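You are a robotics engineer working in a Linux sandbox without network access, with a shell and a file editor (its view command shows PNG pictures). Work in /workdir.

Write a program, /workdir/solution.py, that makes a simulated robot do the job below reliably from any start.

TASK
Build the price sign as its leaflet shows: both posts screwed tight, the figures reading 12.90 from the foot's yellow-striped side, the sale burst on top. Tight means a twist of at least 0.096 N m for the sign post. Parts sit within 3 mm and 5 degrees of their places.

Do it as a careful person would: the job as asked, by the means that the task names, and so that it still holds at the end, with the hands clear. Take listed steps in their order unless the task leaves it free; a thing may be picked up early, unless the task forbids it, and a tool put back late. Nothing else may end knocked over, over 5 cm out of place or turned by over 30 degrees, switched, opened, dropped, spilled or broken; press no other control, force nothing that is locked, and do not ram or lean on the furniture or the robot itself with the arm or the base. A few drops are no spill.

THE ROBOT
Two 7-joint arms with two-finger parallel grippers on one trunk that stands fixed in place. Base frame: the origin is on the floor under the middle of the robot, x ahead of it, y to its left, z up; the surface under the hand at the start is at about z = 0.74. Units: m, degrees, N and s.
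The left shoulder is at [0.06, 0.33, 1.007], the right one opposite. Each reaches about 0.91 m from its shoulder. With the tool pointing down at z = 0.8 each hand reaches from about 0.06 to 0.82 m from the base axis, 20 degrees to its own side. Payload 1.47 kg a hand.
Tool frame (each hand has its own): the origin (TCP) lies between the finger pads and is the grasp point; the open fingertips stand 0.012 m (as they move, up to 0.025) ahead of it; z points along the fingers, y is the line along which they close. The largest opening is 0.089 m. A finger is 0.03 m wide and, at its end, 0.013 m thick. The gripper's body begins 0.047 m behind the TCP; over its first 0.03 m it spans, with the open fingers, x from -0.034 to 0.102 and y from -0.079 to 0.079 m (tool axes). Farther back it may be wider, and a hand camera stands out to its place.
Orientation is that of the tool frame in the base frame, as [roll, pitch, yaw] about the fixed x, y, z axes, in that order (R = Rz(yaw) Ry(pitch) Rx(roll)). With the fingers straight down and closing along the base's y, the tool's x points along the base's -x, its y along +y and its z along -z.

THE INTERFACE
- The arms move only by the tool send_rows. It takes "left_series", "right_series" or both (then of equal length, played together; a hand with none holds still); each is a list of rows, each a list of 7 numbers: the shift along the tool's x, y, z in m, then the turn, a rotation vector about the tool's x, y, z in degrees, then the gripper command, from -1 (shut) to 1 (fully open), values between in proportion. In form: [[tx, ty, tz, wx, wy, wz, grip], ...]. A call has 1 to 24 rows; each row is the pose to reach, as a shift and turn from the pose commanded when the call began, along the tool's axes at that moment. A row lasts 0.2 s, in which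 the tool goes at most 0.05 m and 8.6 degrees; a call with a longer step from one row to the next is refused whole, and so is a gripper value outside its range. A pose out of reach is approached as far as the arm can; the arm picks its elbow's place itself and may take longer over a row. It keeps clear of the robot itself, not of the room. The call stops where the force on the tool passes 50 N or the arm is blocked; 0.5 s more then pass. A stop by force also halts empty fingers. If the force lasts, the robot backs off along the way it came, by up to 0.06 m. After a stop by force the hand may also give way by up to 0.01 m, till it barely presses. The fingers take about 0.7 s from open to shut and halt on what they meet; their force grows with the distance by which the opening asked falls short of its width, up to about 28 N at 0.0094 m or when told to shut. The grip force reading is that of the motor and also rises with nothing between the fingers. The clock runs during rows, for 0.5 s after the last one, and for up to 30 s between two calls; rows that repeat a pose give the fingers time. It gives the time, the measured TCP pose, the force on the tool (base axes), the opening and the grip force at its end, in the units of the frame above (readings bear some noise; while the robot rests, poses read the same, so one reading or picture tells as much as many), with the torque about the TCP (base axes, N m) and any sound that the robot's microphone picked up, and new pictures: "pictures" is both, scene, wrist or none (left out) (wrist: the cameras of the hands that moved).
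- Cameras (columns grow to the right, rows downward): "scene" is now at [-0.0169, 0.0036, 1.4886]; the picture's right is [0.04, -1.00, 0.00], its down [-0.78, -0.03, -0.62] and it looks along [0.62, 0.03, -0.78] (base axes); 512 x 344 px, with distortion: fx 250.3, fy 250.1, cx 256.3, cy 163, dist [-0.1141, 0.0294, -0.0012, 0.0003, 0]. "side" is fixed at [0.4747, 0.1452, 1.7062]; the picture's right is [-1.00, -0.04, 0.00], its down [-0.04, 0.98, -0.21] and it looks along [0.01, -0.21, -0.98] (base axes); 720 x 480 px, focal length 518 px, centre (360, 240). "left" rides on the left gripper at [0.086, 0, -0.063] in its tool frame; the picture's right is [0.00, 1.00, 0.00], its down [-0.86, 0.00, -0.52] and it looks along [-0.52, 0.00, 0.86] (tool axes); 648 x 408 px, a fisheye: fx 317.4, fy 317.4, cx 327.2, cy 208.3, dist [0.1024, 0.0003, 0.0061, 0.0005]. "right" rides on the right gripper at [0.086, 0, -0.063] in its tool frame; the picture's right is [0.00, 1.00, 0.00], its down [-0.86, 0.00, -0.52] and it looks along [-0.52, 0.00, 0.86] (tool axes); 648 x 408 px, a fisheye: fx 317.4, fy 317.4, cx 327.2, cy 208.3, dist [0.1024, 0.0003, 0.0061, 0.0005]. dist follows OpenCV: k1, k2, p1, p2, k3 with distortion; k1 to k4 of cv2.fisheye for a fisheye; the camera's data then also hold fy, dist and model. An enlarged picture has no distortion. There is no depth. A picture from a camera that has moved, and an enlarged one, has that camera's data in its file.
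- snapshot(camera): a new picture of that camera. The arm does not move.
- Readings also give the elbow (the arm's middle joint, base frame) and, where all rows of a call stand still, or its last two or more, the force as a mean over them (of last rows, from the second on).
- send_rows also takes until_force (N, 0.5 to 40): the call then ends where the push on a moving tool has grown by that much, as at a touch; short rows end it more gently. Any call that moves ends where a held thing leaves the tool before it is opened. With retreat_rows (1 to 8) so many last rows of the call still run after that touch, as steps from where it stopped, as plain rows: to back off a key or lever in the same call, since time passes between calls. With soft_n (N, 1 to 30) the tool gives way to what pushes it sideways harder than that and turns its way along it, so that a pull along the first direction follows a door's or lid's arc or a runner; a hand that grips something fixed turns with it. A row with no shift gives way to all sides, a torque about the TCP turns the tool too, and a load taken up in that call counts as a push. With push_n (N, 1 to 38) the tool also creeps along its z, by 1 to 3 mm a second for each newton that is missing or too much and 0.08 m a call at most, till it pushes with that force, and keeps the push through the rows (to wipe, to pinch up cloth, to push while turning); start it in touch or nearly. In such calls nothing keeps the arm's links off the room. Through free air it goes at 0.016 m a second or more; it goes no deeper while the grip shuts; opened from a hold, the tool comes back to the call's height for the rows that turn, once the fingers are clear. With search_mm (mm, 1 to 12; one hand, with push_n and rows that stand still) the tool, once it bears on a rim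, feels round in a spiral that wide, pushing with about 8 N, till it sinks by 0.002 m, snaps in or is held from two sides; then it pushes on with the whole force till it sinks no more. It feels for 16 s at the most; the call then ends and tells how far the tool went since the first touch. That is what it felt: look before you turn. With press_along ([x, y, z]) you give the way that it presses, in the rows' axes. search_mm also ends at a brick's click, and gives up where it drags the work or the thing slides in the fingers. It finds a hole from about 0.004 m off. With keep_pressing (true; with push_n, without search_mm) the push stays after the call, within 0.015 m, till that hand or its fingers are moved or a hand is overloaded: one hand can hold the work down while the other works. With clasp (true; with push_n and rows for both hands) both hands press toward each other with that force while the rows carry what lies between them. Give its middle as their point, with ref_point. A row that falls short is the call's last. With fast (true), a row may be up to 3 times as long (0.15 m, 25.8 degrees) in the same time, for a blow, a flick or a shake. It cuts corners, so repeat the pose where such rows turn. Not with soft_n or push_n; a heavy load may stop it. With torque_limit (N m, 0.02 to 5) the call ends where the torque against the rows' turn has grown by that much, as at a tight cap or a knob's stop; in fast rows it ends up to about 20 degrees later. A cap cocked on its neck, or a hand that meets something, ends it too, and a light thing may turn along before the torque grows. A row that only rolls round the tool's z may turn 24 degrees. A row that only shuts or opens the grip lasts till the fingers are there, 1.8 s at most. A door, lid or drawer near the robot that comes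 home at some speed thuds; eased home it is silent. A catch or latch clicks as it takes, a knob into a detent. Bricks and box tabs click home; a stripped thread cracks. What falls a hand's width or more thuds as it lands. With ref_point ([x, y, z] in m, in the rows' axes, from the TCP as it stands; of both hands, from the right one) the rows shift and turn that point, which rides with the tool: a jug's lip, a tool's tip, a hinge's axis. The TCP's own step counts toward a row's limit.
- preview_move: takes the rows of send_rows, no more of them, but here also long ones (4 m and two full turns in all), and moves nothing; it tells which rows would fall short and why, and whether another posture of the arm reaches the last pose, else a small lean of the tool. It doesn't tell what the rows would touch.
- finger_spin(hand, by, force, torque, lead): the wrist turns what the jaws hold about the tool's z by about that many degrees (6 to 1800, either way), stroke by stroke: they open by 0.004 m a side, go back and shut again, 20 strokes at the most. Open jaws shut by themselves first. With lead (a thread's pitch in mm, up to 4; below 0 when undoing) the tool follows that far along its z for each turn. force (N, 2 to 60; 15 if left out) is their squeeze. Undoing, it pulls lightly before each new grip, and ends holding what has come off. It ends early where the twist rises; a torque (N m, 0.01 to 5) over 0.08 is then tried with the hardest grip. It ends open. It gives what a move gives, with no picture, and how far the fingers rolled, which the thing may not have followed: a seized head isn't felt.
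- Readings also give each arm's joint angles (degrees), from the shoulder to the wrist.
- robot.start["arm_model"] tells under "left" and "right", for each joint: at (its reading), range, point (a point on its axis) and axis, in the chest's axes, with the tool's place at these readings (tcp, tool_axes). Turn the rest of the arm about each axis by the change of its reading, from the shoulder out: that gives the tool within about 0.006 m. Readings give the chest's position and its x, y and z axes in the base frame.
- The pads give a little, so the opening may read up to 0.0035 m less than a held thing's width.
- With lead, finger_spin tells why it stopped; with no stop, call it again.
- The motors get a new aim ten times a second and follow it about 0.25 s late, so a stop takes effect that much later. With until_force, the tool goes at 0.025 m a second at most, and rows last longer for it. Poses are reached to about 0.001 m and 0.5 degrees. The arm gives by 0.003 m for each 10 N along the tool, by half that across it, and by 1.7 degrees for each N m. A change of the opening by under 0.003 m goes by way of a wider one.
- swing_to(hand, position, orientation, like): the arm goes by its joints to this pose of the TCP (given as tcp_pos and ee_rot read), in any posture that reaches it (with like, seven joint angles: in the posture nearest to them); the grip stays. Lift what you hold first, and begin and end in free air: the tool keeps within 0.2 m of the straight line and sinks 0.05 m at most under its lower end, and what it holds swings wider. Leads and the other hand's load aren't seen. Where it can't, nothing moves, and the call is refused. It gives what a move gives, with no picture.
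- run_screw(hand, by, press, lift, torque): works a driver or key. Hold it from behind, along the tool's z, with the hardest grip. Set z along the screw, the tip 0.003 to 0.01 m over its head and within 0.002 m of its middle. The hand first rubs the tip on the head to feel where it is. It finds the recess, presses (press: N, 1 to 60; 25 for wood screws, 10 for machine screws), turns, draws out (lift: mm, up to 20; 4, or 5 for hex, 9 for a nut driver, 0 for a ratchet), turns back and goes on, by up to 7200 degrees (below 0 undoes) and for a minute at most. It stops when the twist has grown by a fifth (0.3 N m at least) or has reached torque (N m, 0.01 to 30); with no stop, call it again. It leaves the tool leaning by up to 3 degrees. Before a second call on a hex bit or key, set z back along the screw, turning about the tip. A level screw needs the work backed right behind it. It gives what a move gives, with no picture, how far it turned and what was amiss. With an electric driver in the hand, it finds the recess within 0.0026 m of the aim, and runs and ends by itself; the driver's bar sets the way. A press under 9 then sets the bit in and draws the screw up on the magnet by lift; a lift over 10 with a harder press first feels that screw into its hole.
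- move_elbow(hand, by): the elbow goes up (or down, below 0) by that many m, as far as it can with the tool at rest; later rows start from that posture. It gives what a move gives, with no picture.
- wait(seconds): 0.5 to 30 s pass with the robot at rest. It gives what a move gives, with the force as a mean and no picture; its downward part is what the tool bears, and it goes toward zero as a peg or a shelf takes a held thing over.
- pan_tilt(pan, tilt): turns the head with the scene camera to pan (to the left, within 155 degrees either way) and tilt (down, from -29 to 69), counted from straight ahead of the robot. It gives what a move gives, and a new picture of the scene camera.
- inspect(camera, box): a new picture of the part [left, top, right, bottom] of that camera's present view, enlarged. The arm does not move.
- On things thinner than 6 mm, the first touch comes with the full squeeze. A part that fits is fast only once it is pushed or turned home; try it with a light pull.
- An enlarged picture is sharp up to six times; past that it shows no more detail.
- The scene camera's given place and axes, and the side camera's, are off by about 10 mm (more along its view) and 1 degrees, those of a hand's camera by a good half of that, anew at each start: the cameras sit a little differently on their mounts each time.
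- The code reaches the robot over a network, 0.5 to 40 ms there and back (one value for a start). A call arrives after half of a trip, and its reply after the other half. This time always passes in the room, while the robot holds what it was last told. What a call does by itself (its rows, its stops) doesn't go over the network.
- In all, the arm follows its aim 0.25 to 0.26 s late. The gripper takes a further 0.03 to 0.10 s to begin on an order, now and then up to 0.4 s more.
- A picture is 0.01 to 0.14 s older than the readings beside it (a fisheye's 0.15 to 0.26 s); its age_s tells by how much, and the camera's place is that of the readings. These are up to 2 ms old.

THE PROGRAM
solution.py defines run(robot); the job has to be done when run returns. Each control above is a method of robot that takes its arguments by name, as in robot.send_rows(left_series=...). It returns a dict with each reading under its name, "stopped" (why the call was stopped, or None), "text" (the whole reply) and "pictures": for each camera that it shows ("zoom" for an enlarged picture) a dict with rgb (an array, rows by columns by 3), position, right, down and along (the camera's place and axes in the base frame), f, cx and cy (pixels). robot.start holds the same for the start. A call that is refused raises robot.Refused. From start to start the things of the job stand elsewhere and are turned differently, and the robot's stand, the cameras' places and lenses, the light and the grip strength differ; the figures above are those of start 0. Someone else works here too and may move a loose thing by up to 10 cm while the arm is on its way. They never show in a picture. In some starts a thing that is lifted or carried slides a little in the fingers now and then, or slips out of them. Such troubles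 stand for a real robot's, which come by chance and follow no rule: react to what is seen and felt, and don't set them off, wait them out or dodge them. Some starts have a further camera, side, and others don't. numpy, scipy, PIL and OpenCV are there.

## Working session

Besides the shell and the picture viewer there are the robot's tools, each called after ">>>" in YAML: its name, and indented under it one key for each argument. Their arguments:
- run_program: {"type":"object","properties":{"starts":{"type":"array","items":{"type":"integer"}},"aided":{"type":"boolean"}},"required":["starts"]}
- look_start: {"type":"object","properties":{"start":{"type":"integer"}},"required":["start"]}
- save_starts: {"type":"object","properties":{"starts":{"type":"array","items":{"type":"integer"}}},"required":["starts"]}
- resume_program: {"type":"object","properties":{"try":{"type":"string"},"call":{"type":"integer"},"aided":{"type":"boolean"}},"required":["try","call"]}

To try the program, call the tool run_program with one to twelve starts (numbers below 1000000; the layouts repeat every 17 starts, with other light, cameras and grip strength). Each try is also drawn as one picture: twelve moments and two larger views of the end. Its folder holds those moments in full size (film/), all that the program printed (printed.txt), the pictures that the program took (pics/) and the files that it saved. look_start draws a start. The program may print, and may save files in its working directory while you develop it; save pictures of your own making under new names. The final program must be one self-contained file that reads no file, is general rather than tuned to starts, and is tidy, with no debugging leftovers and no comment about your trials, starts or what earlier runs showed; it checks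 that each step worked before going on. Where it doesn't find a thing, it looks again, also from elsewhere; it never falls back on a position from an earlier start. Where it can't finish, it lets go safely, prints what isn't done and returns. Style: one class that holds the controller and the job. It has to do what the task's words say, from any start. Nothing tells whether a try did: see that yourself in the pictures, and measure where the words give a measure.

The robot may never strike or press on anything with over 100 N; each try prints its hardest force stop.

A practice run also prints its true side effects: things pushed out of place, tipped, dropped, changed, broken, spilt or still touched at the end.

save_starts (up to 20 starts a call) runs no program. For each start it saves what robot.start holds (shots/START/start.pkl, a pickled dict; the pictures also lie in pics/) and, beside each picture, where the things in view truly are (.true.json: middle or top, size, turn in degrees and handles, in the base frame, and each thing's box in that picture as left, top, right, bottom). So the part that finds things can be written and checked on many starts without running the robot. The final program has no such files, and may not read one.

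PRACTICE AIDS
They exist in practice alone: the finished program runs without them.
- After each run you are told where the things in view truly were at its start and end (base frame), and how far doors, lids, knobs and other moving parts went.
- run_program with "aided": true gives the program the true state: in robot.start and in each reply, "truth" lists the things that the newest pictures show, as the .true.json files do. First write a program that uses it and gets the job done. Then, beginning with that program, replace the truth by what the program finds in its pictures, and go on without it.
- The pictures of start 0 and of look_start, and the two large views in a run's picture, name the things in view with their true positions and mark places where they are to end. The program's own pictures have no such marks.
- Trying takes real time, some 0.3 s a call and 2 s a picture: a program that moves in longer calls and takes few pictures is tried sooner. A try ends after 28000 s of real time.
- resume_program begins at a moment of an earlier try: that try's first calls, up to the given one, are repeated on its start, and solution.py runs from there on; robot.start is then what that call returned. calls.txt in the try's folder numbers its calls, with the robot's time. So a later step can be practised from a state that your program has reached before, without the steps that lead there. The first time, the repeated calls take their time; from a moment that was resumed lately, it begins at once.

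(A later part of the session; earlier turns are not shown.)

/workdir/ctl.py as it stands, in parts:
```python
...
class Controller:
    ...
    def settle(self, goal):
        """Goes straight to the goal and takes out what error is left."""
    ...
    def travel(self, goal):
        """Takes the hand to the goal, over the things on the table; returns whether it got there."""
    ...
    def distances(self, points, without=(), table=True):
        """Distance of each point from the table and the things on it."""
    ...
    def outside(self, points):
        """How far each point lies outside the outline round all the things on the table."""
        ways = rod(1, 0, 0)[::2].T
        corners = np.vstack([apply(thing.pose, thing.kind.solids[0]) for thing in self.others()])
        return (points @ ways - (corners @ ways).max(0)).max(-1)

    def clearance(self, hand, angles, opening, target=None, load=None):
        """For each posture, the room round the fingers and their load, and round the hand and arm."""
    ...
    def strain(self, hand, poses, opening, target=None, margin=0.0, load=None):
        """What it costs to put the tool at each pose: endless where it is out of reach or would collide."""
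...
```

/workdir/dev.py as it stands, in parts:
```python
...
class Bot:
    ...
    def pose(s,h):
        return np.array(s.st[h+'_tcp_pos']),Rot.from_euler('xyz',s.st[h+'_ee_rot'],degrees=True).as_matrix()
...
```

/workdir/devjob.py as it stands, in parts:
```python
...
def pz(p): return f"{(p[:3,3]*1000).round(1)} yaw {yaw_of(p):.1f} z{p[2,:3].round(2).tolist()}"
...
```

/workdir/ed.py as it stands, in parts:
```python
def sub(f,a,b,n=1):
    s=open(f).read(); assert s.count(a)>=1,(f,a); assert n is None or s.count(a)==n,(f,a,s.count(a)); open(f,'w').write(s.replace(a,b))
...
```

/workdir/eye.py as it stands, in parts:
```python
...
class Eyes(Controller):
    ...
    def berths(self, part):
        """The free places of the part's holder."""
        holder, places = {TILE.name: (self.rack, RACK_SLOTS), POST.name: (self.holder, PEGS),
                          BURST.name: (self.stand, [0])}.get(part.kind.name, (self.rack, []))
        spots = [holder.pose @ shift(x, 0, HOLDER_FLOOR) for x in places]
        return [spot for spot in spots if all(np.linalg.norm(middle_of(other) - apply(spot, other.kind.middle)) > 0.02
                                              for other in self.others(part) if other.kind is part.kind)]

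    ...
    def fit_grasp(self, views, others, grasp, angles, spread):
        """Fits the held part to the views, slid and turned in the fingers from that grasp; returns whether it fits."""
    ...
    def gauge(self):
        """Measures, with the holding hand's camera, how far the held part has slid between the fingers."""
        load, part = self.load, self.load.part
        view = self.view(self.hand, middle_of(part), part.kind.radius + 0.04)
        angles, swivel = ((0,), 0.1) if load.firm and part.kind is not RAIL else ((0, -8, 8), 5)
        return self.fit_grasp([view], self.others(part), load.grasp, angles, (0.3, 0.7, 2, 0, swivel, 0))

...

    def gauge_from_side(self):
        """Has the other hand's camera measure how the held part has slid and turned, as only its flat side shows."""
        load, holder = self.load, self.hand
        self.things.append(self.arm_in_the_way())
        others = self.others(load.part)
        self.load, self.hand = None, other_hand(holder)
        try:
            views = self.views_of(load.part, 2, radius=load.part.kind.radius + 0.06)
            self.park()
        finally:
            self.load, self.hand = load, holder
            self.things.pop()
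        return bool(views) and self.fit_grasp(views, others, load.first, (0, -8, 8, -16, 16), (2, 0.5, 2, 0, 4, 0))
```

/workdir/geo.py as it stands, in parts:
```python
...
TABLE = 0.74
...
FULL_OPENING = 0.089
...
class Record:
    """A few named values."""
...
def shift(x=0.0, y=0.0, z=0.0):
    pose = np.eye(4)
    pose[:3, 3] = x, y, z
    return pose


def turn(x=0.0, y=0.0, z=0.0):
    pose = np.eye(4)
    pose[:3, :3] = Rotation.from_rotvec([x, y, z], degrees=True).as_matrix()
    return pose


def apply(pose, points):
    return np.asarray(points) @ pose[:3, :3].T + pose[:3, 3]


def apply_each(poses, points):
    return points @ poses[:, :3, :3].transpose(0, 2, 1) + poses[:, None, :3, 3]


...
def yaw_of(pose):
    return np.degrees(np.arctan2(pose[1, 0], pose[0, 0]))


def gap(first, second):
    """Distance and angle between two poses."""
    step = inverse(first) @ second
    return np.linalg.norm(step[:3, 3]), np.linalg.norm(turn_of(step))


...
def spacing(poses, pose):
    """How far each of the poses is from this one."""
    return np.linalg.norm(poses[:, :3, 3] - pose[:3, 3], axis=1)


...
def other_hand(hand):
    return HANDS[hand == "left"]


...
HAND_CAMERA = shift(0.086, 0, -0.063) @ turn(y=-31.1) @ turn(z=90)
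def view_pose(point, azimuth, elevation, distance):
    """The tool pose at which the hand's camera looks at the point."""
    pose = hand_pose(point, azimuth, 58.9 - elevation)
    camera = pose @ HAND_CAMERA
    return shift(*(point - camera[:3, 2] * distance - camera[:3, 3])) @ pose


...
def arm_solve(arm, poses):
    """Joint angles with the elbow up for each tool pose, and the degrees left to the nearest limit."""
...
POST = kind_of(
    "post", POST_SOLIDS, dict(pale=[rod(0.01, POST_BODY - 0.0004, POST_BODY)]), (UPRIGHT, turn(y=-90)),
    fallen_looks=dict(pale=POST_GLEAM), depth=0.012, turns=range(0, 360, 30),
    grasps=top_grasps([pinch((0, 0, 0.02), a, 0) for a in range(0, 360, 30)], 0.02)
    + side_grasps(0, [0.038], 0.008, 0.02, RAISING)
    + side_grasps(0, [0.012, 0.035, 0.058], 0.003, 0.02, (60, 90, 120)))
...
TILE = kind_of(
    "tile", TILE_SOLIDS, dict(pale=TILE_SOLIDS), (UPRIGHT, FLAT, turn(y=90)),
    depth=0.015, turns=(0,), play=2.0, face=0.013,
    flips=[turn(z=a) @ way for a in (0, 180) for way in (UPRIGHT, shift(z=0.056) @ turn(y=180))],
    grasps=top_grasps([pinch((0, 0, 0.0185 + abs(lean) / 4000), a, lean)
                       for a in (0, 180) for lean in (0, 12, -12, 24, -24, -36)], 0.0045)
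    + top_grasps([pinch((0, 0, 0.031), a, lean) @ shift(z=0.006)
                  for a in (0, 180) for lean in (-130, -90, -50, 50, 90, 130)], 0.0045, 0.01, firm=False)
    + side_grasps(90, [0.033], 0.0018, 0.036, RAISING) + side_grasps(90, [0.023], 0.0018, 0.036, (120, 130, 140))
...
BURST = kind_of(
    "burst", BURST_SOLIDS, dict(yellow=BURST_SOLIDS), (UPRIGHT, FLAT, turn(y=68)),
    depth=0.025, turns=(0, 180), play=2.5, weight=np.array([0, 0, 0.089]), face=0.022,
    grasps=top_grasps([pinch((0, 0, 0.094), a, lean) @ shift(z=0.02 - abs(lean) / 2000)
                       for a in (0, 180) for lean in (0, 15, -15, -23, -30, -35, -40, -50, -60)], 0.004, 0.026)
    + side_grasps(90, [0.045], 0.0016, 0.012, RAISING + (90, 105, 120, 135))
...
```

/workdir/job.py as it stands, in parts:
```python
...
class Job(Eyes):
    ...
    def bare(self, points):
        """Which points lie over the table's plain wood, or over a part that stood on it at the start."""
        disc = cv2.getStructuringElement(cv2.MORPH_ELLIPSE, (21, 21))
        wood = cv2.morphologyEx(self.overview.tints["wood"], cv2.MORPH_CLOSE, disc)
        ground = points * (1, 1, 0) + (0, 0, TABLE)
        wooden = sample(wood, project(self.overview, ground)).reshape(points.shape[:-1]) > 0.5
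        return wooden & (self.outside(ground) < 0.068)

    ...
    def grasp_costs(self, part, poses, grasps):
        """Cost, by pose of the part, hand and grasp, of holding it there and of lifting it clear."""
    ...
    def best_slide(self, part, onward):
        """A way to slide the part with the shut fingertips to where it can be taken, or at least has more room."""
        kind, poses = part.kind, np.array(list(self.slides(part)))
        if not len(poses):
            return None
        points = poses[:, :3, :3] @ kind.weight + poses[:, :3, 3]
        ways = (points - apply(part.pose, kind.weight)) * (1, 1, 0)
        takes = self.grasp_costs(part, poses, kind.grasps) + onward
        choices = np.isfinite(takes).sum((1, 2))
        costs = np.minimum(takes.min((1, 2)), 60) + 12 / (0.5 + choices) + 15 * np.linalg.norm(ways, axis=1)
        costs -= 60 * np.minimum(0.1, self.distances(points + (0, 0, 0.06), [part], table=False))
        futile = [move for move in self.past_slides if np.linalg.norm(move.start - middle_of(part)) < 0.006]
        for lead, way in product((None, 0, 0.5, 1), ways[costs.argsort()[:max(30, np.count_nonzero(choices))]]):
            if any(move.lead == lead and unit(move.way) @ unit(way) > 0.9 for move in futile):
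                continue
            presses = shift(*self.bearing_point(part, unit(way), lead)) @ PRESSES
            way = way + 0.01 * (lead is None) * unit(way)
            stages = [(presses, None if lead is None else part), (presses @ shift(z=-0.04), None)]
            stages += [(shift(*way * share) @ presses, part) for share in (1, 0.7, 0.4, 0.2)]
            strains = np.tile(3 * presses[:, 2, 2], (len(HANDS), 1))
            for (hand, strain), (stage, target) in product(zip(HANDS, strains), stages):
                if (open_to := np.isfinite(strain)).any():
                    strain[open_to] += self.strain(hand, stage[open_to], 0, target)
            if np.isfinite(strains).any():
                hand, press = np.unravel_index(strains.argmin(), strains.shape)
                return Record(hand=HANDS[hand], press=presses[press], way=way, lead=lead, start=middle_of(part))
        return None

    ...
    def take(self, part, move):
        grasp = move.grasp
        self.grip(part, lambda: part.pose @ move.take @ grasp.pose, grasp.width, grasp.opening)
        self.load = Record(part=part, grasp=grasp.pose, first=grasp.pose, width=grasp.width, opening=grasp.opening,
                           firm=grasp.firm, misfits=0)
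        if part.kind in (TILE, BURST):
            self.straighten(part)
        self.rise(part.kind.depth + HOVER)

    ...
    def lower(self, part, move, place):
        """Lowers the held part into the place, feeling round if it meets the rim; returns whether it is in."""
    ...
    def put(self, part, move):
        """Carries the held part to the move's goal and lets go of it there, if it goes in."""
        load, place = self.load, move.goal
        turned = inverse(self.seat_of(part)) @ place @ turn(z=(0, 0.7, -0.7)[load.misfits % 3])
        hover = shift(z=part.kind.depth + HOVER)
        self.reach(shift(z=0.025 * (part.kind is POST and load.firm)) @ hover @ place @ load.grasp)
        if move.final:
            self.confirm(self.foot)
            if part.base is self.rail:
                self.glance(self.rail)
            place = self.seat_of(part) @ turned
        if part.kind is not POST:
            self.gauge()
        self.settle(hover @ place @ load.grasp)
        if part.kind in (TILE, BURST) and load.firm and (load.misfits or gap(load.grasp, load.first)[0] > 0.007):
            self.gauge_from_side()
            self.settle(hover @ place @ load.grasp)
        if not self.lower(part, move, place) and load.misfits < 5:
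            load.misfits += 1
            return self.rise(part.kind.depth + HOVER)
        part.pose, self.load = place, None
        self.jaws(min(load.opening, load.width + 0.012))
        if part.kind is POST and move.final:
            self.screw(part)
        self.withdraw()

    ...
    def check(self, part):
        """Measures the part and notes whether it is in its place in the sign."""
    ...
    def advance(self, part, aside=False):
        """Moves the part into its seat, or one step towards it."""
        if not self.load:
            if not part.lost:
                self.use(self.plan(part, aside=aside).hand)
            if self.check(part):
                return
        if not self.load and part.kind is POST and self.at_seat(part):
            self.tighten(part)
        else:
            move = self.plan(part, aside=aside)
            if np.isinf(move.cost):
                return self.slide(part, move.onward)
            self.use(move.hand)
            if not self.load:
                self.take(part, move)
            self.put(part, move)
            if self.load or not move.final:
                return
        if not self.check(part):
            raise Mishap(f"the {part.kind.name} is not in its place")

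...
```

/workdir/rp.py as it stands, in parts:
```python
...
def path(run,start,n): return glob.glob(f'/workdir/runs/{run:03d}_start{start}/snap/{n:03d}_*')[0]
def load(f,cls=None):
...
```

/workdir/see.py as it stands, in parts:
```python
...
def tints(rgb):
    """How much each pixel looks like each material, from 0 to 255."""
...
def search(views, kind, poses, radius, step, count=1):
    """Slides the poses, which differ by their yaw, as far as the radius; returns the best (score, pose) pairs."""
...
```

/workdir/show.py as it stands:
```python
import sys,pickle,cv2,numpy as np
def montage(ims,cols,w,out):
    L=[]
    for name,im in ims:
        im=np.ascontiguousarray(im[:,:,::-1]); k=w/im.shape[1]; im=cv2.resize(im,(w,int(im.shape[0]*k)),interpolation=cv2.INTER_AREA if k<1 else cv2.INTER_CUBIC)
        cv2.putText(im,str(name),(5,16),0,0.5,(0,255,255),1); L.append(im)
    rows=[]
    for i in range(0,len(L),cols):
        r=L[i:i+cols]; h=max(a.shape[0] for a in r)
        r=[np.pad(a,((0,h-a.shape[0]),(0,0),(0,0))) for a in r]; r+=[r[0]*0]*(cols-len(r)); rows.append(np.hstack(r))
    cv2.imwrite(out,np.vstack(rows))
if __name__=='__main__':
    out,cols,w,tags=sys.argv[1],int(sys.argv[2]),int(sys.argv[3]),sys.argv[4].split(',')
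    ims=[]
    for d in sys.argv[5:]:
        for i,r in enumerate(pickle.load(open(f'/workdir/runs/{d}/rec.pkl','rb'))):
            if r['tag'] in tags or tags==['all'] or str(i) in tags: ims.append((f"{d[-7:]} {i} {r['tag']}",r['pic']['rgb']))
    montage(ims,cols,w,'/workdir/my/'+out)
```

View /workdir/my/a.png

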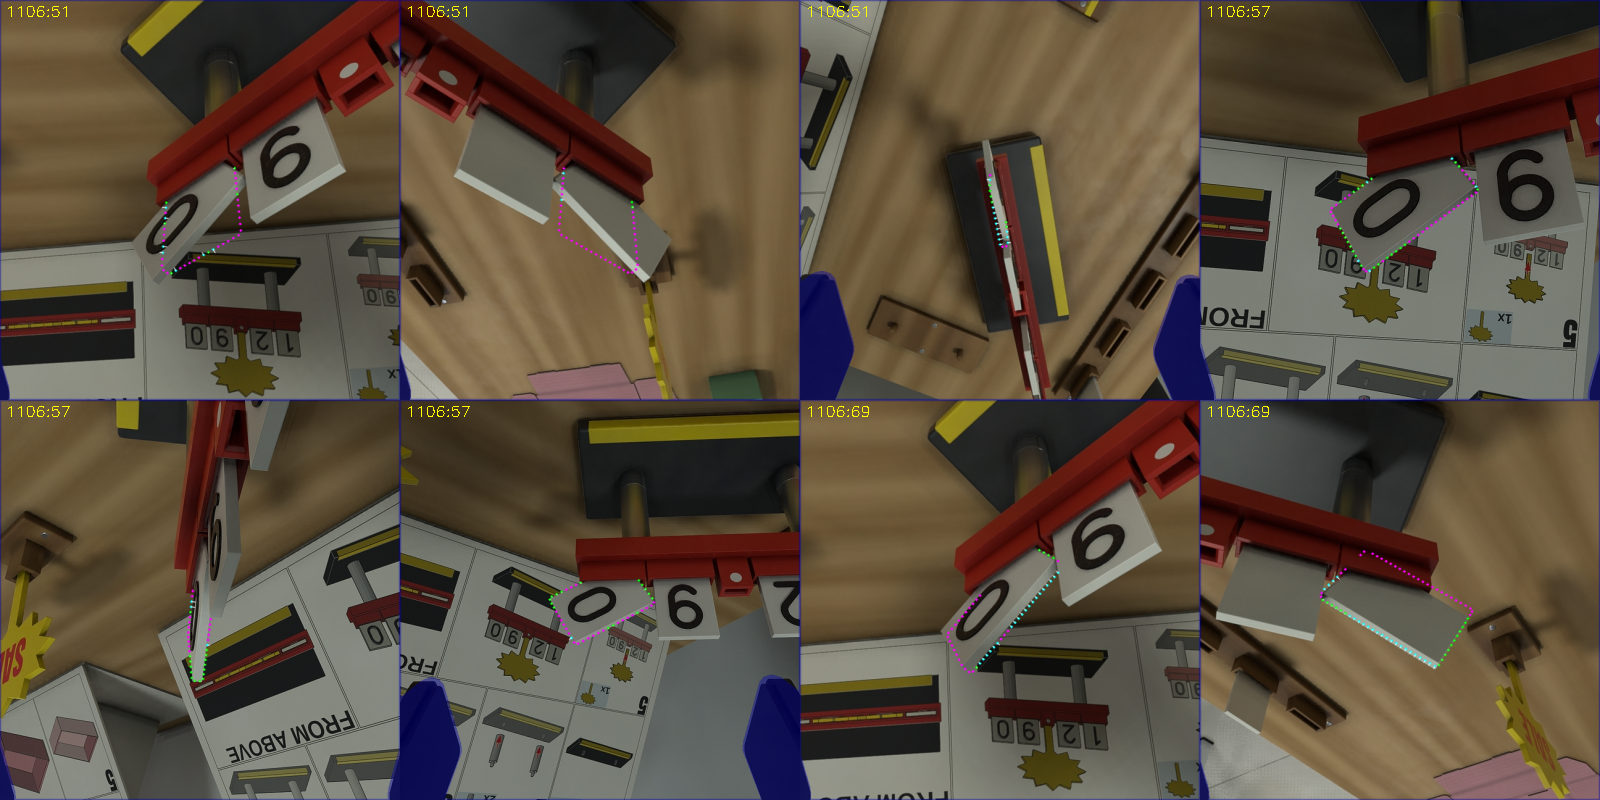

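```bash
cd /workdir && cat > t23.py <<'EOF'
from rp import *
j,t,vs=load(path(36,1106,58)); j.overview=None
import pickle
p=j.tiles['0']; print(pz(p.pose))
c=j.grasp_costs(p,[p.pose],p.kind.grasps)[0]
for k,g in enumerate(p.kind.grasps):
    tool=p.pose@g.pose
    if tool[2,2]<-.1 : 
        ang,sp=arm_solve(j.arms['left'],tool[None]); 
        print(k,g.width,g.firm,'lean %.0f'%np.degrees(np.arccos(min(1,-g.pose[2,2]))),'tilt %.0f'%np.degrees(np.arccos(-tool[2,2])),c[:,k],sp,np.array(j.clearance('left',ang,g.opening,p)).T*1000)
b=[x@turn(z=a) for x in j.berths(p) for a in (0,180)]
c=j.grasp_costs(p,b,p.kind.grasps)
print(c.min(0)[:,12:24])
EOF
python t23.py; cat res.py; sed -n 1,60p pm.py
```

```text
[711.2 103.6 857.5] yaw -0.8 z[-0.88, 0.05, 0.47]
0 0.0045 True lean 0 tilt 62 [inf inf] [-1.] [[-148.628 -349.638]]
1 0.0045 True lean 12 tilt 74 [inf inf] [-1.] [[-168.963 -380.759]]
2 0.0045 True lean 12 tilt 50 [inf inf] [-1.] [[ -99.03  -280.304]]
4 0.0045 True lean 24 tilt 38 [inf inf] [-1.] [[ -57.3  -205.08]]
5 0.0045 True lean 36 tilt 26 [inf inf] [-1.] [[ -75.675 -216.395]]
6 0.0045 True lean 0 tilt 62 [inf inf] [-1.] [[-148.646 -349.638]]
7 0.0045 True lean 12 tilt 50 [inf inf] [-1.] [[ -99.045 -280.304]]
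8 0.0045 True lean 12 tilt 74 [inf inf] [-1.] [[-168.983 -380.759]]
9 0.0045 True lean 24 tilt 38 [inf inf] [-1.] [[ -57.312 -205.092]]
12 0.0045 False lean 130 tilt 68 [inf inf] [2.629] [[  1.127 -25.85 ]]
13 0.0045 False lean 90 tilt 28 [3.559 4.737] [54.587] [[ 4.664 22.596]]
14 0.0045 False lean 50 tilt 12 [inf inf] [-1.] [[ -55.937 -103.545]]
21 0.0045 False lean 50 tilt 12 [inf inf] [-1.] [[ -55.957 -103.566]]
22 0.0045 False lean 90 tilt 28 [inf inf] [2.02] [[ 4.681 -7.87 ]]
23 0.0045 False lean 130 tilt 68 [inf inf] [18.682] [[  1.15  -25.311]]
24 0.036 False lean 40 tilt 71 [inf inf] [-1.] [[ -16.307 -297.29 ]]
25 0.036 False lean 40 tilt 67 [inf inf] [-1.] [[-150.172 -194.781]]
26 0.036 False lean 50 tilt 75 [inf inf] [-1.] [[ -52.156 -344.971]]
27 0.036 False lean 50 tilt 70 [inf inf] [-1.] [[-138.559 -178.354]]
28 0.036 False lean 60 tilt 79 [inf inf] [-1.] [[-144.005 -379.699]]
29 0.036 False lean 60 tilt 74 [inf inf] [-1.] [[-115.307 -152.507]]
30 0.036 False lean 70 tilt 83 [inf inf] [-1.] [[-104.753 -261.135]]
31 0.036 False lean 70 tilt 78 [inf inf] [-1.] [[ -83.953 -119.798]]
33 0.036 False lean 80 tilt 83 [inf inf] [-1.] [[-52.382 -90.853]]
34 0.036 False lean 40 tilt 67 [inf inf] [-1.] [[-150.184 -194.793]]
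35 0.036 False lean 40 tilt 71 [inf inf] [-1.] [[ -16.29 -297.29]]
36 0.036 False lean 50 tilt 70 [inf inf] [-1.] [[-138.574 -178.369]]
37 0.036 False lean 50 tilt 75 [inf inf] [-1.] [[ -52.148 -344.971]]
38 0.036 False lean 60 tilt 74 [inf inf] [-1.] [[-115.324 -152.524]]
39 0.036 False lean 60 tilt 79 [inf inf] [-1.] [[-144.015 -379.699]]
40 0.036 False lean 70 tilt 78 [inf inf] [-1.] [[ -83.972 -119.816]]
41 0.036 False lean 70 tilt 83 [inf inf] [-1.] [[-104.774 -261.155]]
42 0.036 False lean 80 tilt 83 [inf inf] [-1.] [[-52.398 -90.869]]
74 0.056 False lean 90 tilt 71 [  inf 8.189] [-1.] [[ -9.558 -77.58 ]]
75 0.056 False lean 90 tilt 65 [inf inf] [13.622] [[-2.278 41.464]]
76 0.056 False lean 90 tilt 54 [inf inf] [9.306] [[-1.9 43.3]]
77 0.056 False lean 90 tilt 49 [inf inf] [19.656] [[-2.543 38.501]]
84 0.056 False lean 90 tilt 65 [inf inf] [36.104] [[-2.297 38.676]]
85 0.056 False lean 90 tilt 71 [inf inf] [-1.] [[ -9.593 -32.625]]
86 0.056 False lean 90 tilt 49 [inf inf] [48.62] [[-2.573 38.472]]
87 0.056 False lean 90 tilt 54 [inf inf] [9.306] [[-1.874 43.318]]
[[  inf   inf 4.429   inf   inf   inf   inf   inf 4.429   inf   inf   inf]
 [  inf   inf 4.429   inf   inf   inf   inf   inf 4.429   inf   inf   inf]]
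"""practice harness: goes on from a saved state"""
from rp import *
def resumed(robot,run,start,n,prep=None,limit=None):
    class Res(Dev):
        def get_ready(s):
            s.turn_head(0,48); s.overview=s.view('scene',(0.55,0,TABLE),0.6)
            if prep: prep(s)
        def lay_out(s): pass
        def work(s):
            if limit and limit(s): return True
            return super().work()
    j,t,_=load(path(run,start,n),Res)
    j.robot=robot; j.now=robot.start; j.f=open('log.txt','w'); j.fresh=[]; j.lastviews=[]; j.ncall=0; j.nsnap=0
    if j.load and not hasattr(j.load,'first'): j.load.first=j.load.grasp
    j.go(j.run)
"""montage of a run's pictures: pm.py dir first last cols w out"""
import sys,glob,cv2,os
from show import montage
d,a,b,cols,w,out=sys.argv[1:7]
fs=sorted(glob.glob(f'/workdir/runs/{d}/pics/*_zoom.png'),key=lambda f:int(os.path.basename(f).split('_')[0]))
n=lambda f:int(os.path.basename(f).split('_')[0])
montage([(n(f),cv2.imread(f)[:,:,::-1]) for f in fs if int(a)<=n(f)<=int(b)],int(cols),int(w),'/workdir/my/'+out)
```

```bash
cd /workdir && cat > t24.py <<'EOF'
import glob,re,numpy as np,collections
C=collections.Counter(); 
for f in sorted(glob.glob('runs/0[23][0-9]_*/log.txt')):
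    if int(f[5:8])<27: continue
    L=open(f).read().split('\n'); first=False; slid=False
    for i,l in enumerate(L):
        if ' TAKE ' in l: first='firm' in l and 'final' in l; slid=False
        if 'SLID ' in l: slid=True
        m=re.search(r'gauge (\d+) (tile|burst)\d? +(True|False) share (\S+) \[(.*?)\]',l)
        if m and first:
            first=False; low=next((x for x in L[i:] if ' lower ' in x or 'MISHAP' in x),'')
            d=np.linalg.norm(np.array(m[5].split(),float))
            C[(m[2],'induced' if slid else 'plain',m[3],'big' if d>7 else 'small','IN' if 'True' in low else 'out')]+=1
for k in sorted(C): print(k,C[k])
EOF
python t24.py
```

```text
('burst', 'induced', 'True', 'big', 'IN') 11
('burst', 'induced', 'True', 'big', 'out') 6
('burst', 'induced', 'True', 'small', 'out') 1
('burst', 'plain', 'True', 'big', 'IN') 2
('burst', 'plain', 'True', 'small', 'IN') 40
('tile', 'induced', 'False', 'small', 'out') 5
('tile', 'induced', 'True', 'big', 'IN') 30
('tile', 'induced', 'True', 'big', 'out') 13
('tile', 'induced', 'True', 'small', 'IN') 1
('tile', 'induced', 'True', 'small', 'out') 11
('tile', 'plain', 'False', 'small', 'IN') 36
('tile', 'plain', 'False', 'small', 'out') 4
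('tile', 'plain', 'True', 'big', 'IN') 10
('tile', 'plain', 'True', 'big', 'out') 1
('tile', 'plain', 'True', 'small', 'IN') 188
('tile', 'plain', 'True', 'small', 'out') 2
```

```bash
cd /workdir && cat ed.py; rm -rf old4; mkdir old4; cp geo.py see.py ctl.py eye.py job.py old4/; cat > e7.py <<'EOF'
from ed import *
def rep(f,a,b):
    s=open(f).read(); assert s.count(a)==1,(f,a,s.count(a)); open(f,'w').write(s.replace(a,b))
rep('eye.py','''    def gauge_from_side(self):
        """Has the other hand's camera measure how the held part has slid and turned, as only its flat side shows."""
        load, holder = self.load, self.hand
''','''    def showing_pose(self):
        """The tool pose at which the other hand's camera can see the held part's flat side against the bare table."""
        load, viewer, tools, views = self.load, other_hand(self.hand), [], []
        middle = load.part.kind.middle
        for x, y, aside, flip in product(np.arange(0.3, 0.7, 0.03), np.arange(-0.24, 0.25, 0.03), (-30, 0, 30), (-1, 1)):
            point = np.array([x, y, TABLE + 0.06 + middle[2]])
            azimuth = yaw_of((self.arms[viewer].points[0] - point)[:, None]) + aside
            tools.append(shift(*point) @ turn(z=azimuth + 90 * flip) @ shift(*-middle) @ load.grasp)
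            views.append(view_pose(point, azimuth, 40, 0.21))
        tools, cameras = np.array(tools), np.array(views) @ HAND_CAMERA
        beyond = apply_each(cameras, np.array(list(product((-0.03, 0.03), (-0.02, 0.04), (0.26, 0.3, 0.34)))))
        clear = self.bare(beyond) & (self.distances(beyond, table=False) > 0.01)
        costs = self.strain(self.hand, tools, 0, margin=0.02, load=load) + 4 * spacing(tools, self.tool())
        costs += self.strain(viewer, np.array(views), FULL_OPENING, margin=0.025) - 6 * clear.mean(1)
        return tools[costs.argmin()] if np.isfinite(costs).any() else self.tool()

    def gauge_from_side(self):
        """Has the other hand's camera measure how the held part has slid and turned, as only its flat side shows."""
        load, holder = self.load, self.hand
        self.travel(self.showing_pose())
''')
rep('eye.py','''        return bool(views) and self.fit_grasp(views, others, load.first, (0, -8, 8, -16, 16), (2, 0.5, 2, 0, 4, 0))
''','''        angles = (0, -8, 8, -16, 16, -24, 24)
        return bool(views) and self.fit_grasp(views, others, load.first, angles, (2, 0.5, 2, 0, 4, 0))
''')
rep('job.py','''        if part.kind is not POST:
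            self.gauge()
        self.settle(hover @ place @ load.grasp)
        if part.kind in (TILE, BURST) and load.firm and (load.misfits or gap(load.grasp, load.first)[0] > 0.007):
            self.gauge_from_side()
            self.settle(hover @ place @ load.grasp)
        if not self.lower(part, move, place) and load.misfits < 5:
''','''        if part.kind is not POST:
            self.gauge()
        self.settle(hover @ place @ load.grasp)
        if load.flat and not load.misfits and gap(load.grasp, load.first)[0] > 0.007:
            load.misfits = 1
            return
        if not self.lower(part, move, place) and load.misfits < 5:
''')
rep('job.py','''                           firm=grasp.firm, misfits=0)
''','''                           firm=grasp.firm, flat=grasp.firm and part.kind in (TILE, BURST), misfits=0)
''')
rep('job.py','''            if self.check(part):
                return
        if not self.load and part.kind is POST''','''            if self.check(part):
                return
        elif self.load.flat and self.load.misfits:
            self.gauge_from_side()
        if not self.load and part.kind is POST''')
rep('geo.py','for lean in (-130, -90, -50, 50, 90, 130)], 0.0045, 0.01, firm=False)','for lean in (-130, -90, -65, -50, 50, 65, 90, 130)], 0.0045, 0.01, firm=False)')
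EOF
PYTHONPATH=. python e7.py; cat > t25.py <<'EOF'
from rp import *
import time,pickle
def overview(j,run,start):
    fs=sorted(glob.glob(f'/workdir/runs/{run:03d}_start{start}/pics/*_zoom.png'),key=lambda f:int(os.path.basename(f).split('_')[0]))
    import json
    f=fs[0]; d=json.load(open(f[:-4]+'.json')); rgb=cv2.imread(f)[:,:,::-1].copy()
    pose=shift(*d['position']); pose[:3,:3]=Rotation.from_matrix(np.transpose([d[k] for k in('right','down','along')])).as_matrix()
    j.overview=Record(rgb=rgb,tints=tints(rgb),camera=pose@j.mounts['scene'],f=d['f'],centre=np.array([d['cx'],d['cy']]))
if __name__=='__main__':
  for start in range(1100,1112):
    for f in sorted(glob.glob(f'/workdir/runs/036_start{start}/snap/*_side_*'))[::2]:
        j,t,vs=load(f); overview(j,36,start); t0=time.time(); p=j.showing_pose()
        print(start,os.path.basename(f),j.hand,pz(p),'%.1f s'%(time.time()-t0),(j.tool()[:3,3]*1000).round())
EOF
ls runs/036_start1100/pics | head; python t25.py
```

```text
def sub(f,a,b,n=1):
    s=open(f).read(); assert s.count(a)>=1,(f,a); assert n is None or s.count(a)==n,(f,a,s.count(a)); open(f,'w').write(s.replace(a,b))
def swap(f,start,end,new):
    s=open(f).read(); i=s.index(start); j=s.index(end,i+1) if end else len(s); open(f,'w').write(s[:i]+new+s[j:])
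000_left.json
000_left.png
000_right.json
000_right.png
000_scene.json
000_scene.png
000_side.json
000_side.png
006_scene.json
006_scene.png
1100 030_side_tile1.pkl right [538.3 -44.4 859.5] yaw 83.1 z[0.59, 0.0, -0.81] 0.4 s [529. -52. 853.]
1100 054_side_tile0.pkl right [540.   -0.  866.1] yaw -94.5 z[0.0, -0.0, -1.0] 0.4 s [551.  96. 953.]
1101 021_side_tile1.pkl left [420.   30.  851.8] yaw -15.0 z[-0.0, -0.0, -1.0] 0.4 s [524. 120. 939.]
1101 043_side_tile9.pkl left [570.  -90.  863.4] yaw 85.2 z[0.0, -0.0, -1.0] 0.4 s [597.  33. 951.]
1101 062_side_tile0.pkl left [570.  -90.1 857.9] yaw -94.8 z[0.0, 0.0, -1.0] 0.4 s [626.   0. 944.]
1101 072_side_burst.pkl right [507.   -1.3 915.8] yaw 23.8 z[0.26, -0.0, -0.97] 0.5 s [ 572.   62. 1012.]
1102 023_side_tile1.pkl left [480.1  90.  867.2] yaw -15.0 z[-0.0, 0.0, -1.0] 0.4 s [548.  96. 954.]
1102 048_side_tile0.pkl left [660.3 -24.7 878.6] yaw -93.4 z[0.21, 0.0, -0.98] 0.4 s [697.  67. 965.]
1103 029_side_tile1.pkl left [600.   -0.1 852.3] yaw -88.6 z[0.0, -0.0, -1.0] 0.4 s [598.  72. 939.]
1103 046_side_tile0.pkl left [480.  150.1 867.5] yaw -71.2 z[0.0, 0.0, -1.0] 0.4 s [634. 225. 954.]
1104 026_side_tile1.pkl left [540.  -90.  861.1] yaw -93.4 z[-0.0, -0.0, -1.0] 0.3 s [535.  -4. 948.]
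1104 043_side_tile0.pkl right [ 660.6 -114.6  866.2] yaw -96.9 z[0.21, -0.0, -0.98] 0.3 s [686.  -8. 953.]
1104 051_side_burst.pkl right [ 687.8 -142.8  939.8] yaw 84.5 z[0.77, 0.0, -0.64] 0.4 s [ 802. -121.  942.]
1105 026_side_tile2.pkl right [540.  -29.9 861. ] yaw -96.9 z[-0.0, 0.0, -1.0] 0.4 s [554.  62. 949.]
1105 038_side_tile0.pkl right [420.   -0.1 867.6] yaw -102.5 z[-0.0, 0.0, -1.0] 0.4 s [444.  87. 954.]
1106 026_side_tile1.pkl left [480.  120.  852.3] yaw -13.0 z[0.0, -0.0, -1.0] 0.3 s [575. 122. 940.]
1106 046_side_tile0.pkl left [660.1   5.2 869.4] yaw -91.2 z[0.21, 0.0, -0.98] 0.3 s [725. 101. 956.]
1107 035_side_tile9.pkl left [570.   30.  863.5] yaw -84.8 z[-0.0, 0.0, -1.0] 0.3 s [642. 128. 950.]
1107 054_side_tile0.pkl left [630.   29.9 875.5] yaw -87.7 z[-0.0, 0.0, -1.0] 0.3 s [677. 102. 962.]
1107 071_side_burst.pkl left [599.8  33.2 913.4] yaw -86.3 z[0.26, -0.0, -0.97] 0.5 s [ 612.  152. 1010.]
1108 021_side_tile1.pkl left [480.  210.  860.1] yaw 112.1 z[0.0, 0.0, -1.0] 0.4 s [571. 166. 946.]
1108 041_side_tile2.pkl left [475.   91.3 856.4] yaw -15.0 z[0.21, -0.0, -0.98] 0.3 s [589. 130. 943.]
1108 051_side_tile9.pkl left [600.  -59.9 856.9] yaw 86.6 z[-0.0, 0.0, -1.0] 0.3 s [620.  64. 944.]
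1109 034_side_tile2.pkl right [630.   -5.1 869.9] yaw 89.9 z[0.21, 0.0, -0.98] 0.3 s [620.  96. 957.]
1109 067_side_burst.pkl left [578.2 157.2 921.8] yaw -18.4 z[0.77, -0.0, -0.64] 0.4 s [ 636.  100. 1018.]
1110 029_side_tile2.pkl right [535.4  27.6 854. ] yaw 28.0 z[0.21, 0.0, -0.98] 0.3 s [643.  20. 940.]
1110 042_side_tile9.pkl left [510.   30.  866.4] yaw -81.3 z[-0.0, -0.0, -1.0] 0.3 s [623.  89. 953.]
1110 074_side_burst.pkl left [689.5  76.2 933.3] yaw -88.2 z[0.64, -0.0, -0.77] 0.4 s [ 628.   73. 1030.]
```

```bash
cd /workdir && cat > e8.py <<'EOF'
from ed import *
sub('eye.py','''        middle = load.part.kind.middle
        for x, y, aside, flip in product(np.arange(0.3, 0.7, 0.03), np.arange(-0.24, 0.25, 0.03), (-30, 0, 30), (-1, 1)):
            point = np.array([x, y, TABLE + 0.06 + middle[2]])
            azimuth = yaw_of((self.arms[viewer].points[0] - point)[:, None]) + aside
            tools.append(shift(*point) @ turn(z=azimuth + 90 * flip) @ shift(*-middle) @ load.grasp)
            views.append(view_pose(point, azimuth, 40, 0.21))
''','''        shoulder, spots = self.arms[viewer].points[0], product(np.arange(0.3, 0.7, 0.03), np.arange(-0.24, 0.25, 0.03))
        for (x, y), aside, facing in product(spots, (-30, 0, 30), (-90, 90)):
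            azimuth = np.degrees(np.arctan2(shoulder[1] - y, shoulder[0] - x)) + aside
            pose = shift(x, y, TABLE + 0.06) @ turn(z=azimuth + facing)
            tools.append(pose @ load.grasp)
            views.append(view_pose(apply(pose, load.part.kind.middle), azimuth, 40, 0.21))
''')
sub('job.py','''        costs -= 60 * np.minimum(0.1, self.distances(points + (0, 0, 0.06), [part], table=False))
''','''        costs -= 60 * np.minimum(0.1, self.distances(points + (0, 0, 0.06), [part], table=False))
        costs += 80 * np.maximum(0, self.outside(points))
''')
EOF
PYTHONPATH=. python e8.py; python t25.py | head -5; python t23.py | grep "0.0045 False\|^\[\[\|^ \["; cat solution.py; awk 'length>120' geo.py see.py ctl.py eye.py job.py
```

```text
1100 030_side_tile1.pkl right [538.3 -44.4 859.5] yaw 83.1 z[0.59, 0.0, -0.81] 0.4 s [529. -52. 853.]
1100 054_side_tile0.pkl right [540.   -0.  866.1] yaw -94.5 z[0.0, -0.0, -1.0] 0.3 s [551.  96. 953.]
1101 021_side_tile1.pkl left [420.   30.  851.8] yaw -15.0 z[-0.0, -0.0, -1.0] 0.3 s [524. 120. 939.]
1101 043_side_tile9.pkl left [570.  -90.  863.4] yaw 85.2 z[0.0, -0.0, -1.0] 0.3 s [597.  33. 951.]
1101 062_side_tile0.pkl left [570.  -90.1 857.9] yaw -94.8 z[0.0, 0.0, -1.0] 0.4 s [626.   0. 944.]
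12 0.0045 False lean 130 tilt 68 [inf inf] [2.629] [[  1.127 -25.85 ]]
13 0.0045 False lean 90 tilt 28 [3.559 4.737] [54.587] [[ 4.664 22.596]]
14 0.0045 False lean 65 tilt 4 [inf inf] [2.005] [[ 9.225 32.149]]
15 0.0045 False lean 50 tilt 12 [inf inf] [-1.] [[ -55.937 -103.545]]
24 0.0045 False lean 50 tilt 12 [inf inf] [-1.] [[ -55.957 -103.566]]
25 0.0045 False lean 65 tilt 4 [inf inf] [-4.024] [[ 9.227 32.136]]
26 0.0045 False lean 90 tilt 28 [inf inf] [2.02] [[ 4.681 -7.87 ]]
27 0.0045 False lean 130 tilt 68 [inf inf] [18.682] [[  1.15  -25.311]]
[[  inf   inf   inf 4.429   inf   inf   inf   inf   inf   inf   inf 4.429]
 [  inf   inf   inf 4.429   inf   inf   inf   inf   inf   inf   inf 4.429]]
import sys; sys.path.insert(0,'/workdir')
from slid import *
def run(robot):
    d=Slid(robot); d.go(d.run)
        self.log("  route", best and (round(best.first.detour, 2), len(best.swings), round(best.last.detour, 2), round(best.spare * 1000)))
```

```bash
cd /workdir && cp old4/geo.py geo.py && python -c "import slid"
```

```text
(no output)
```

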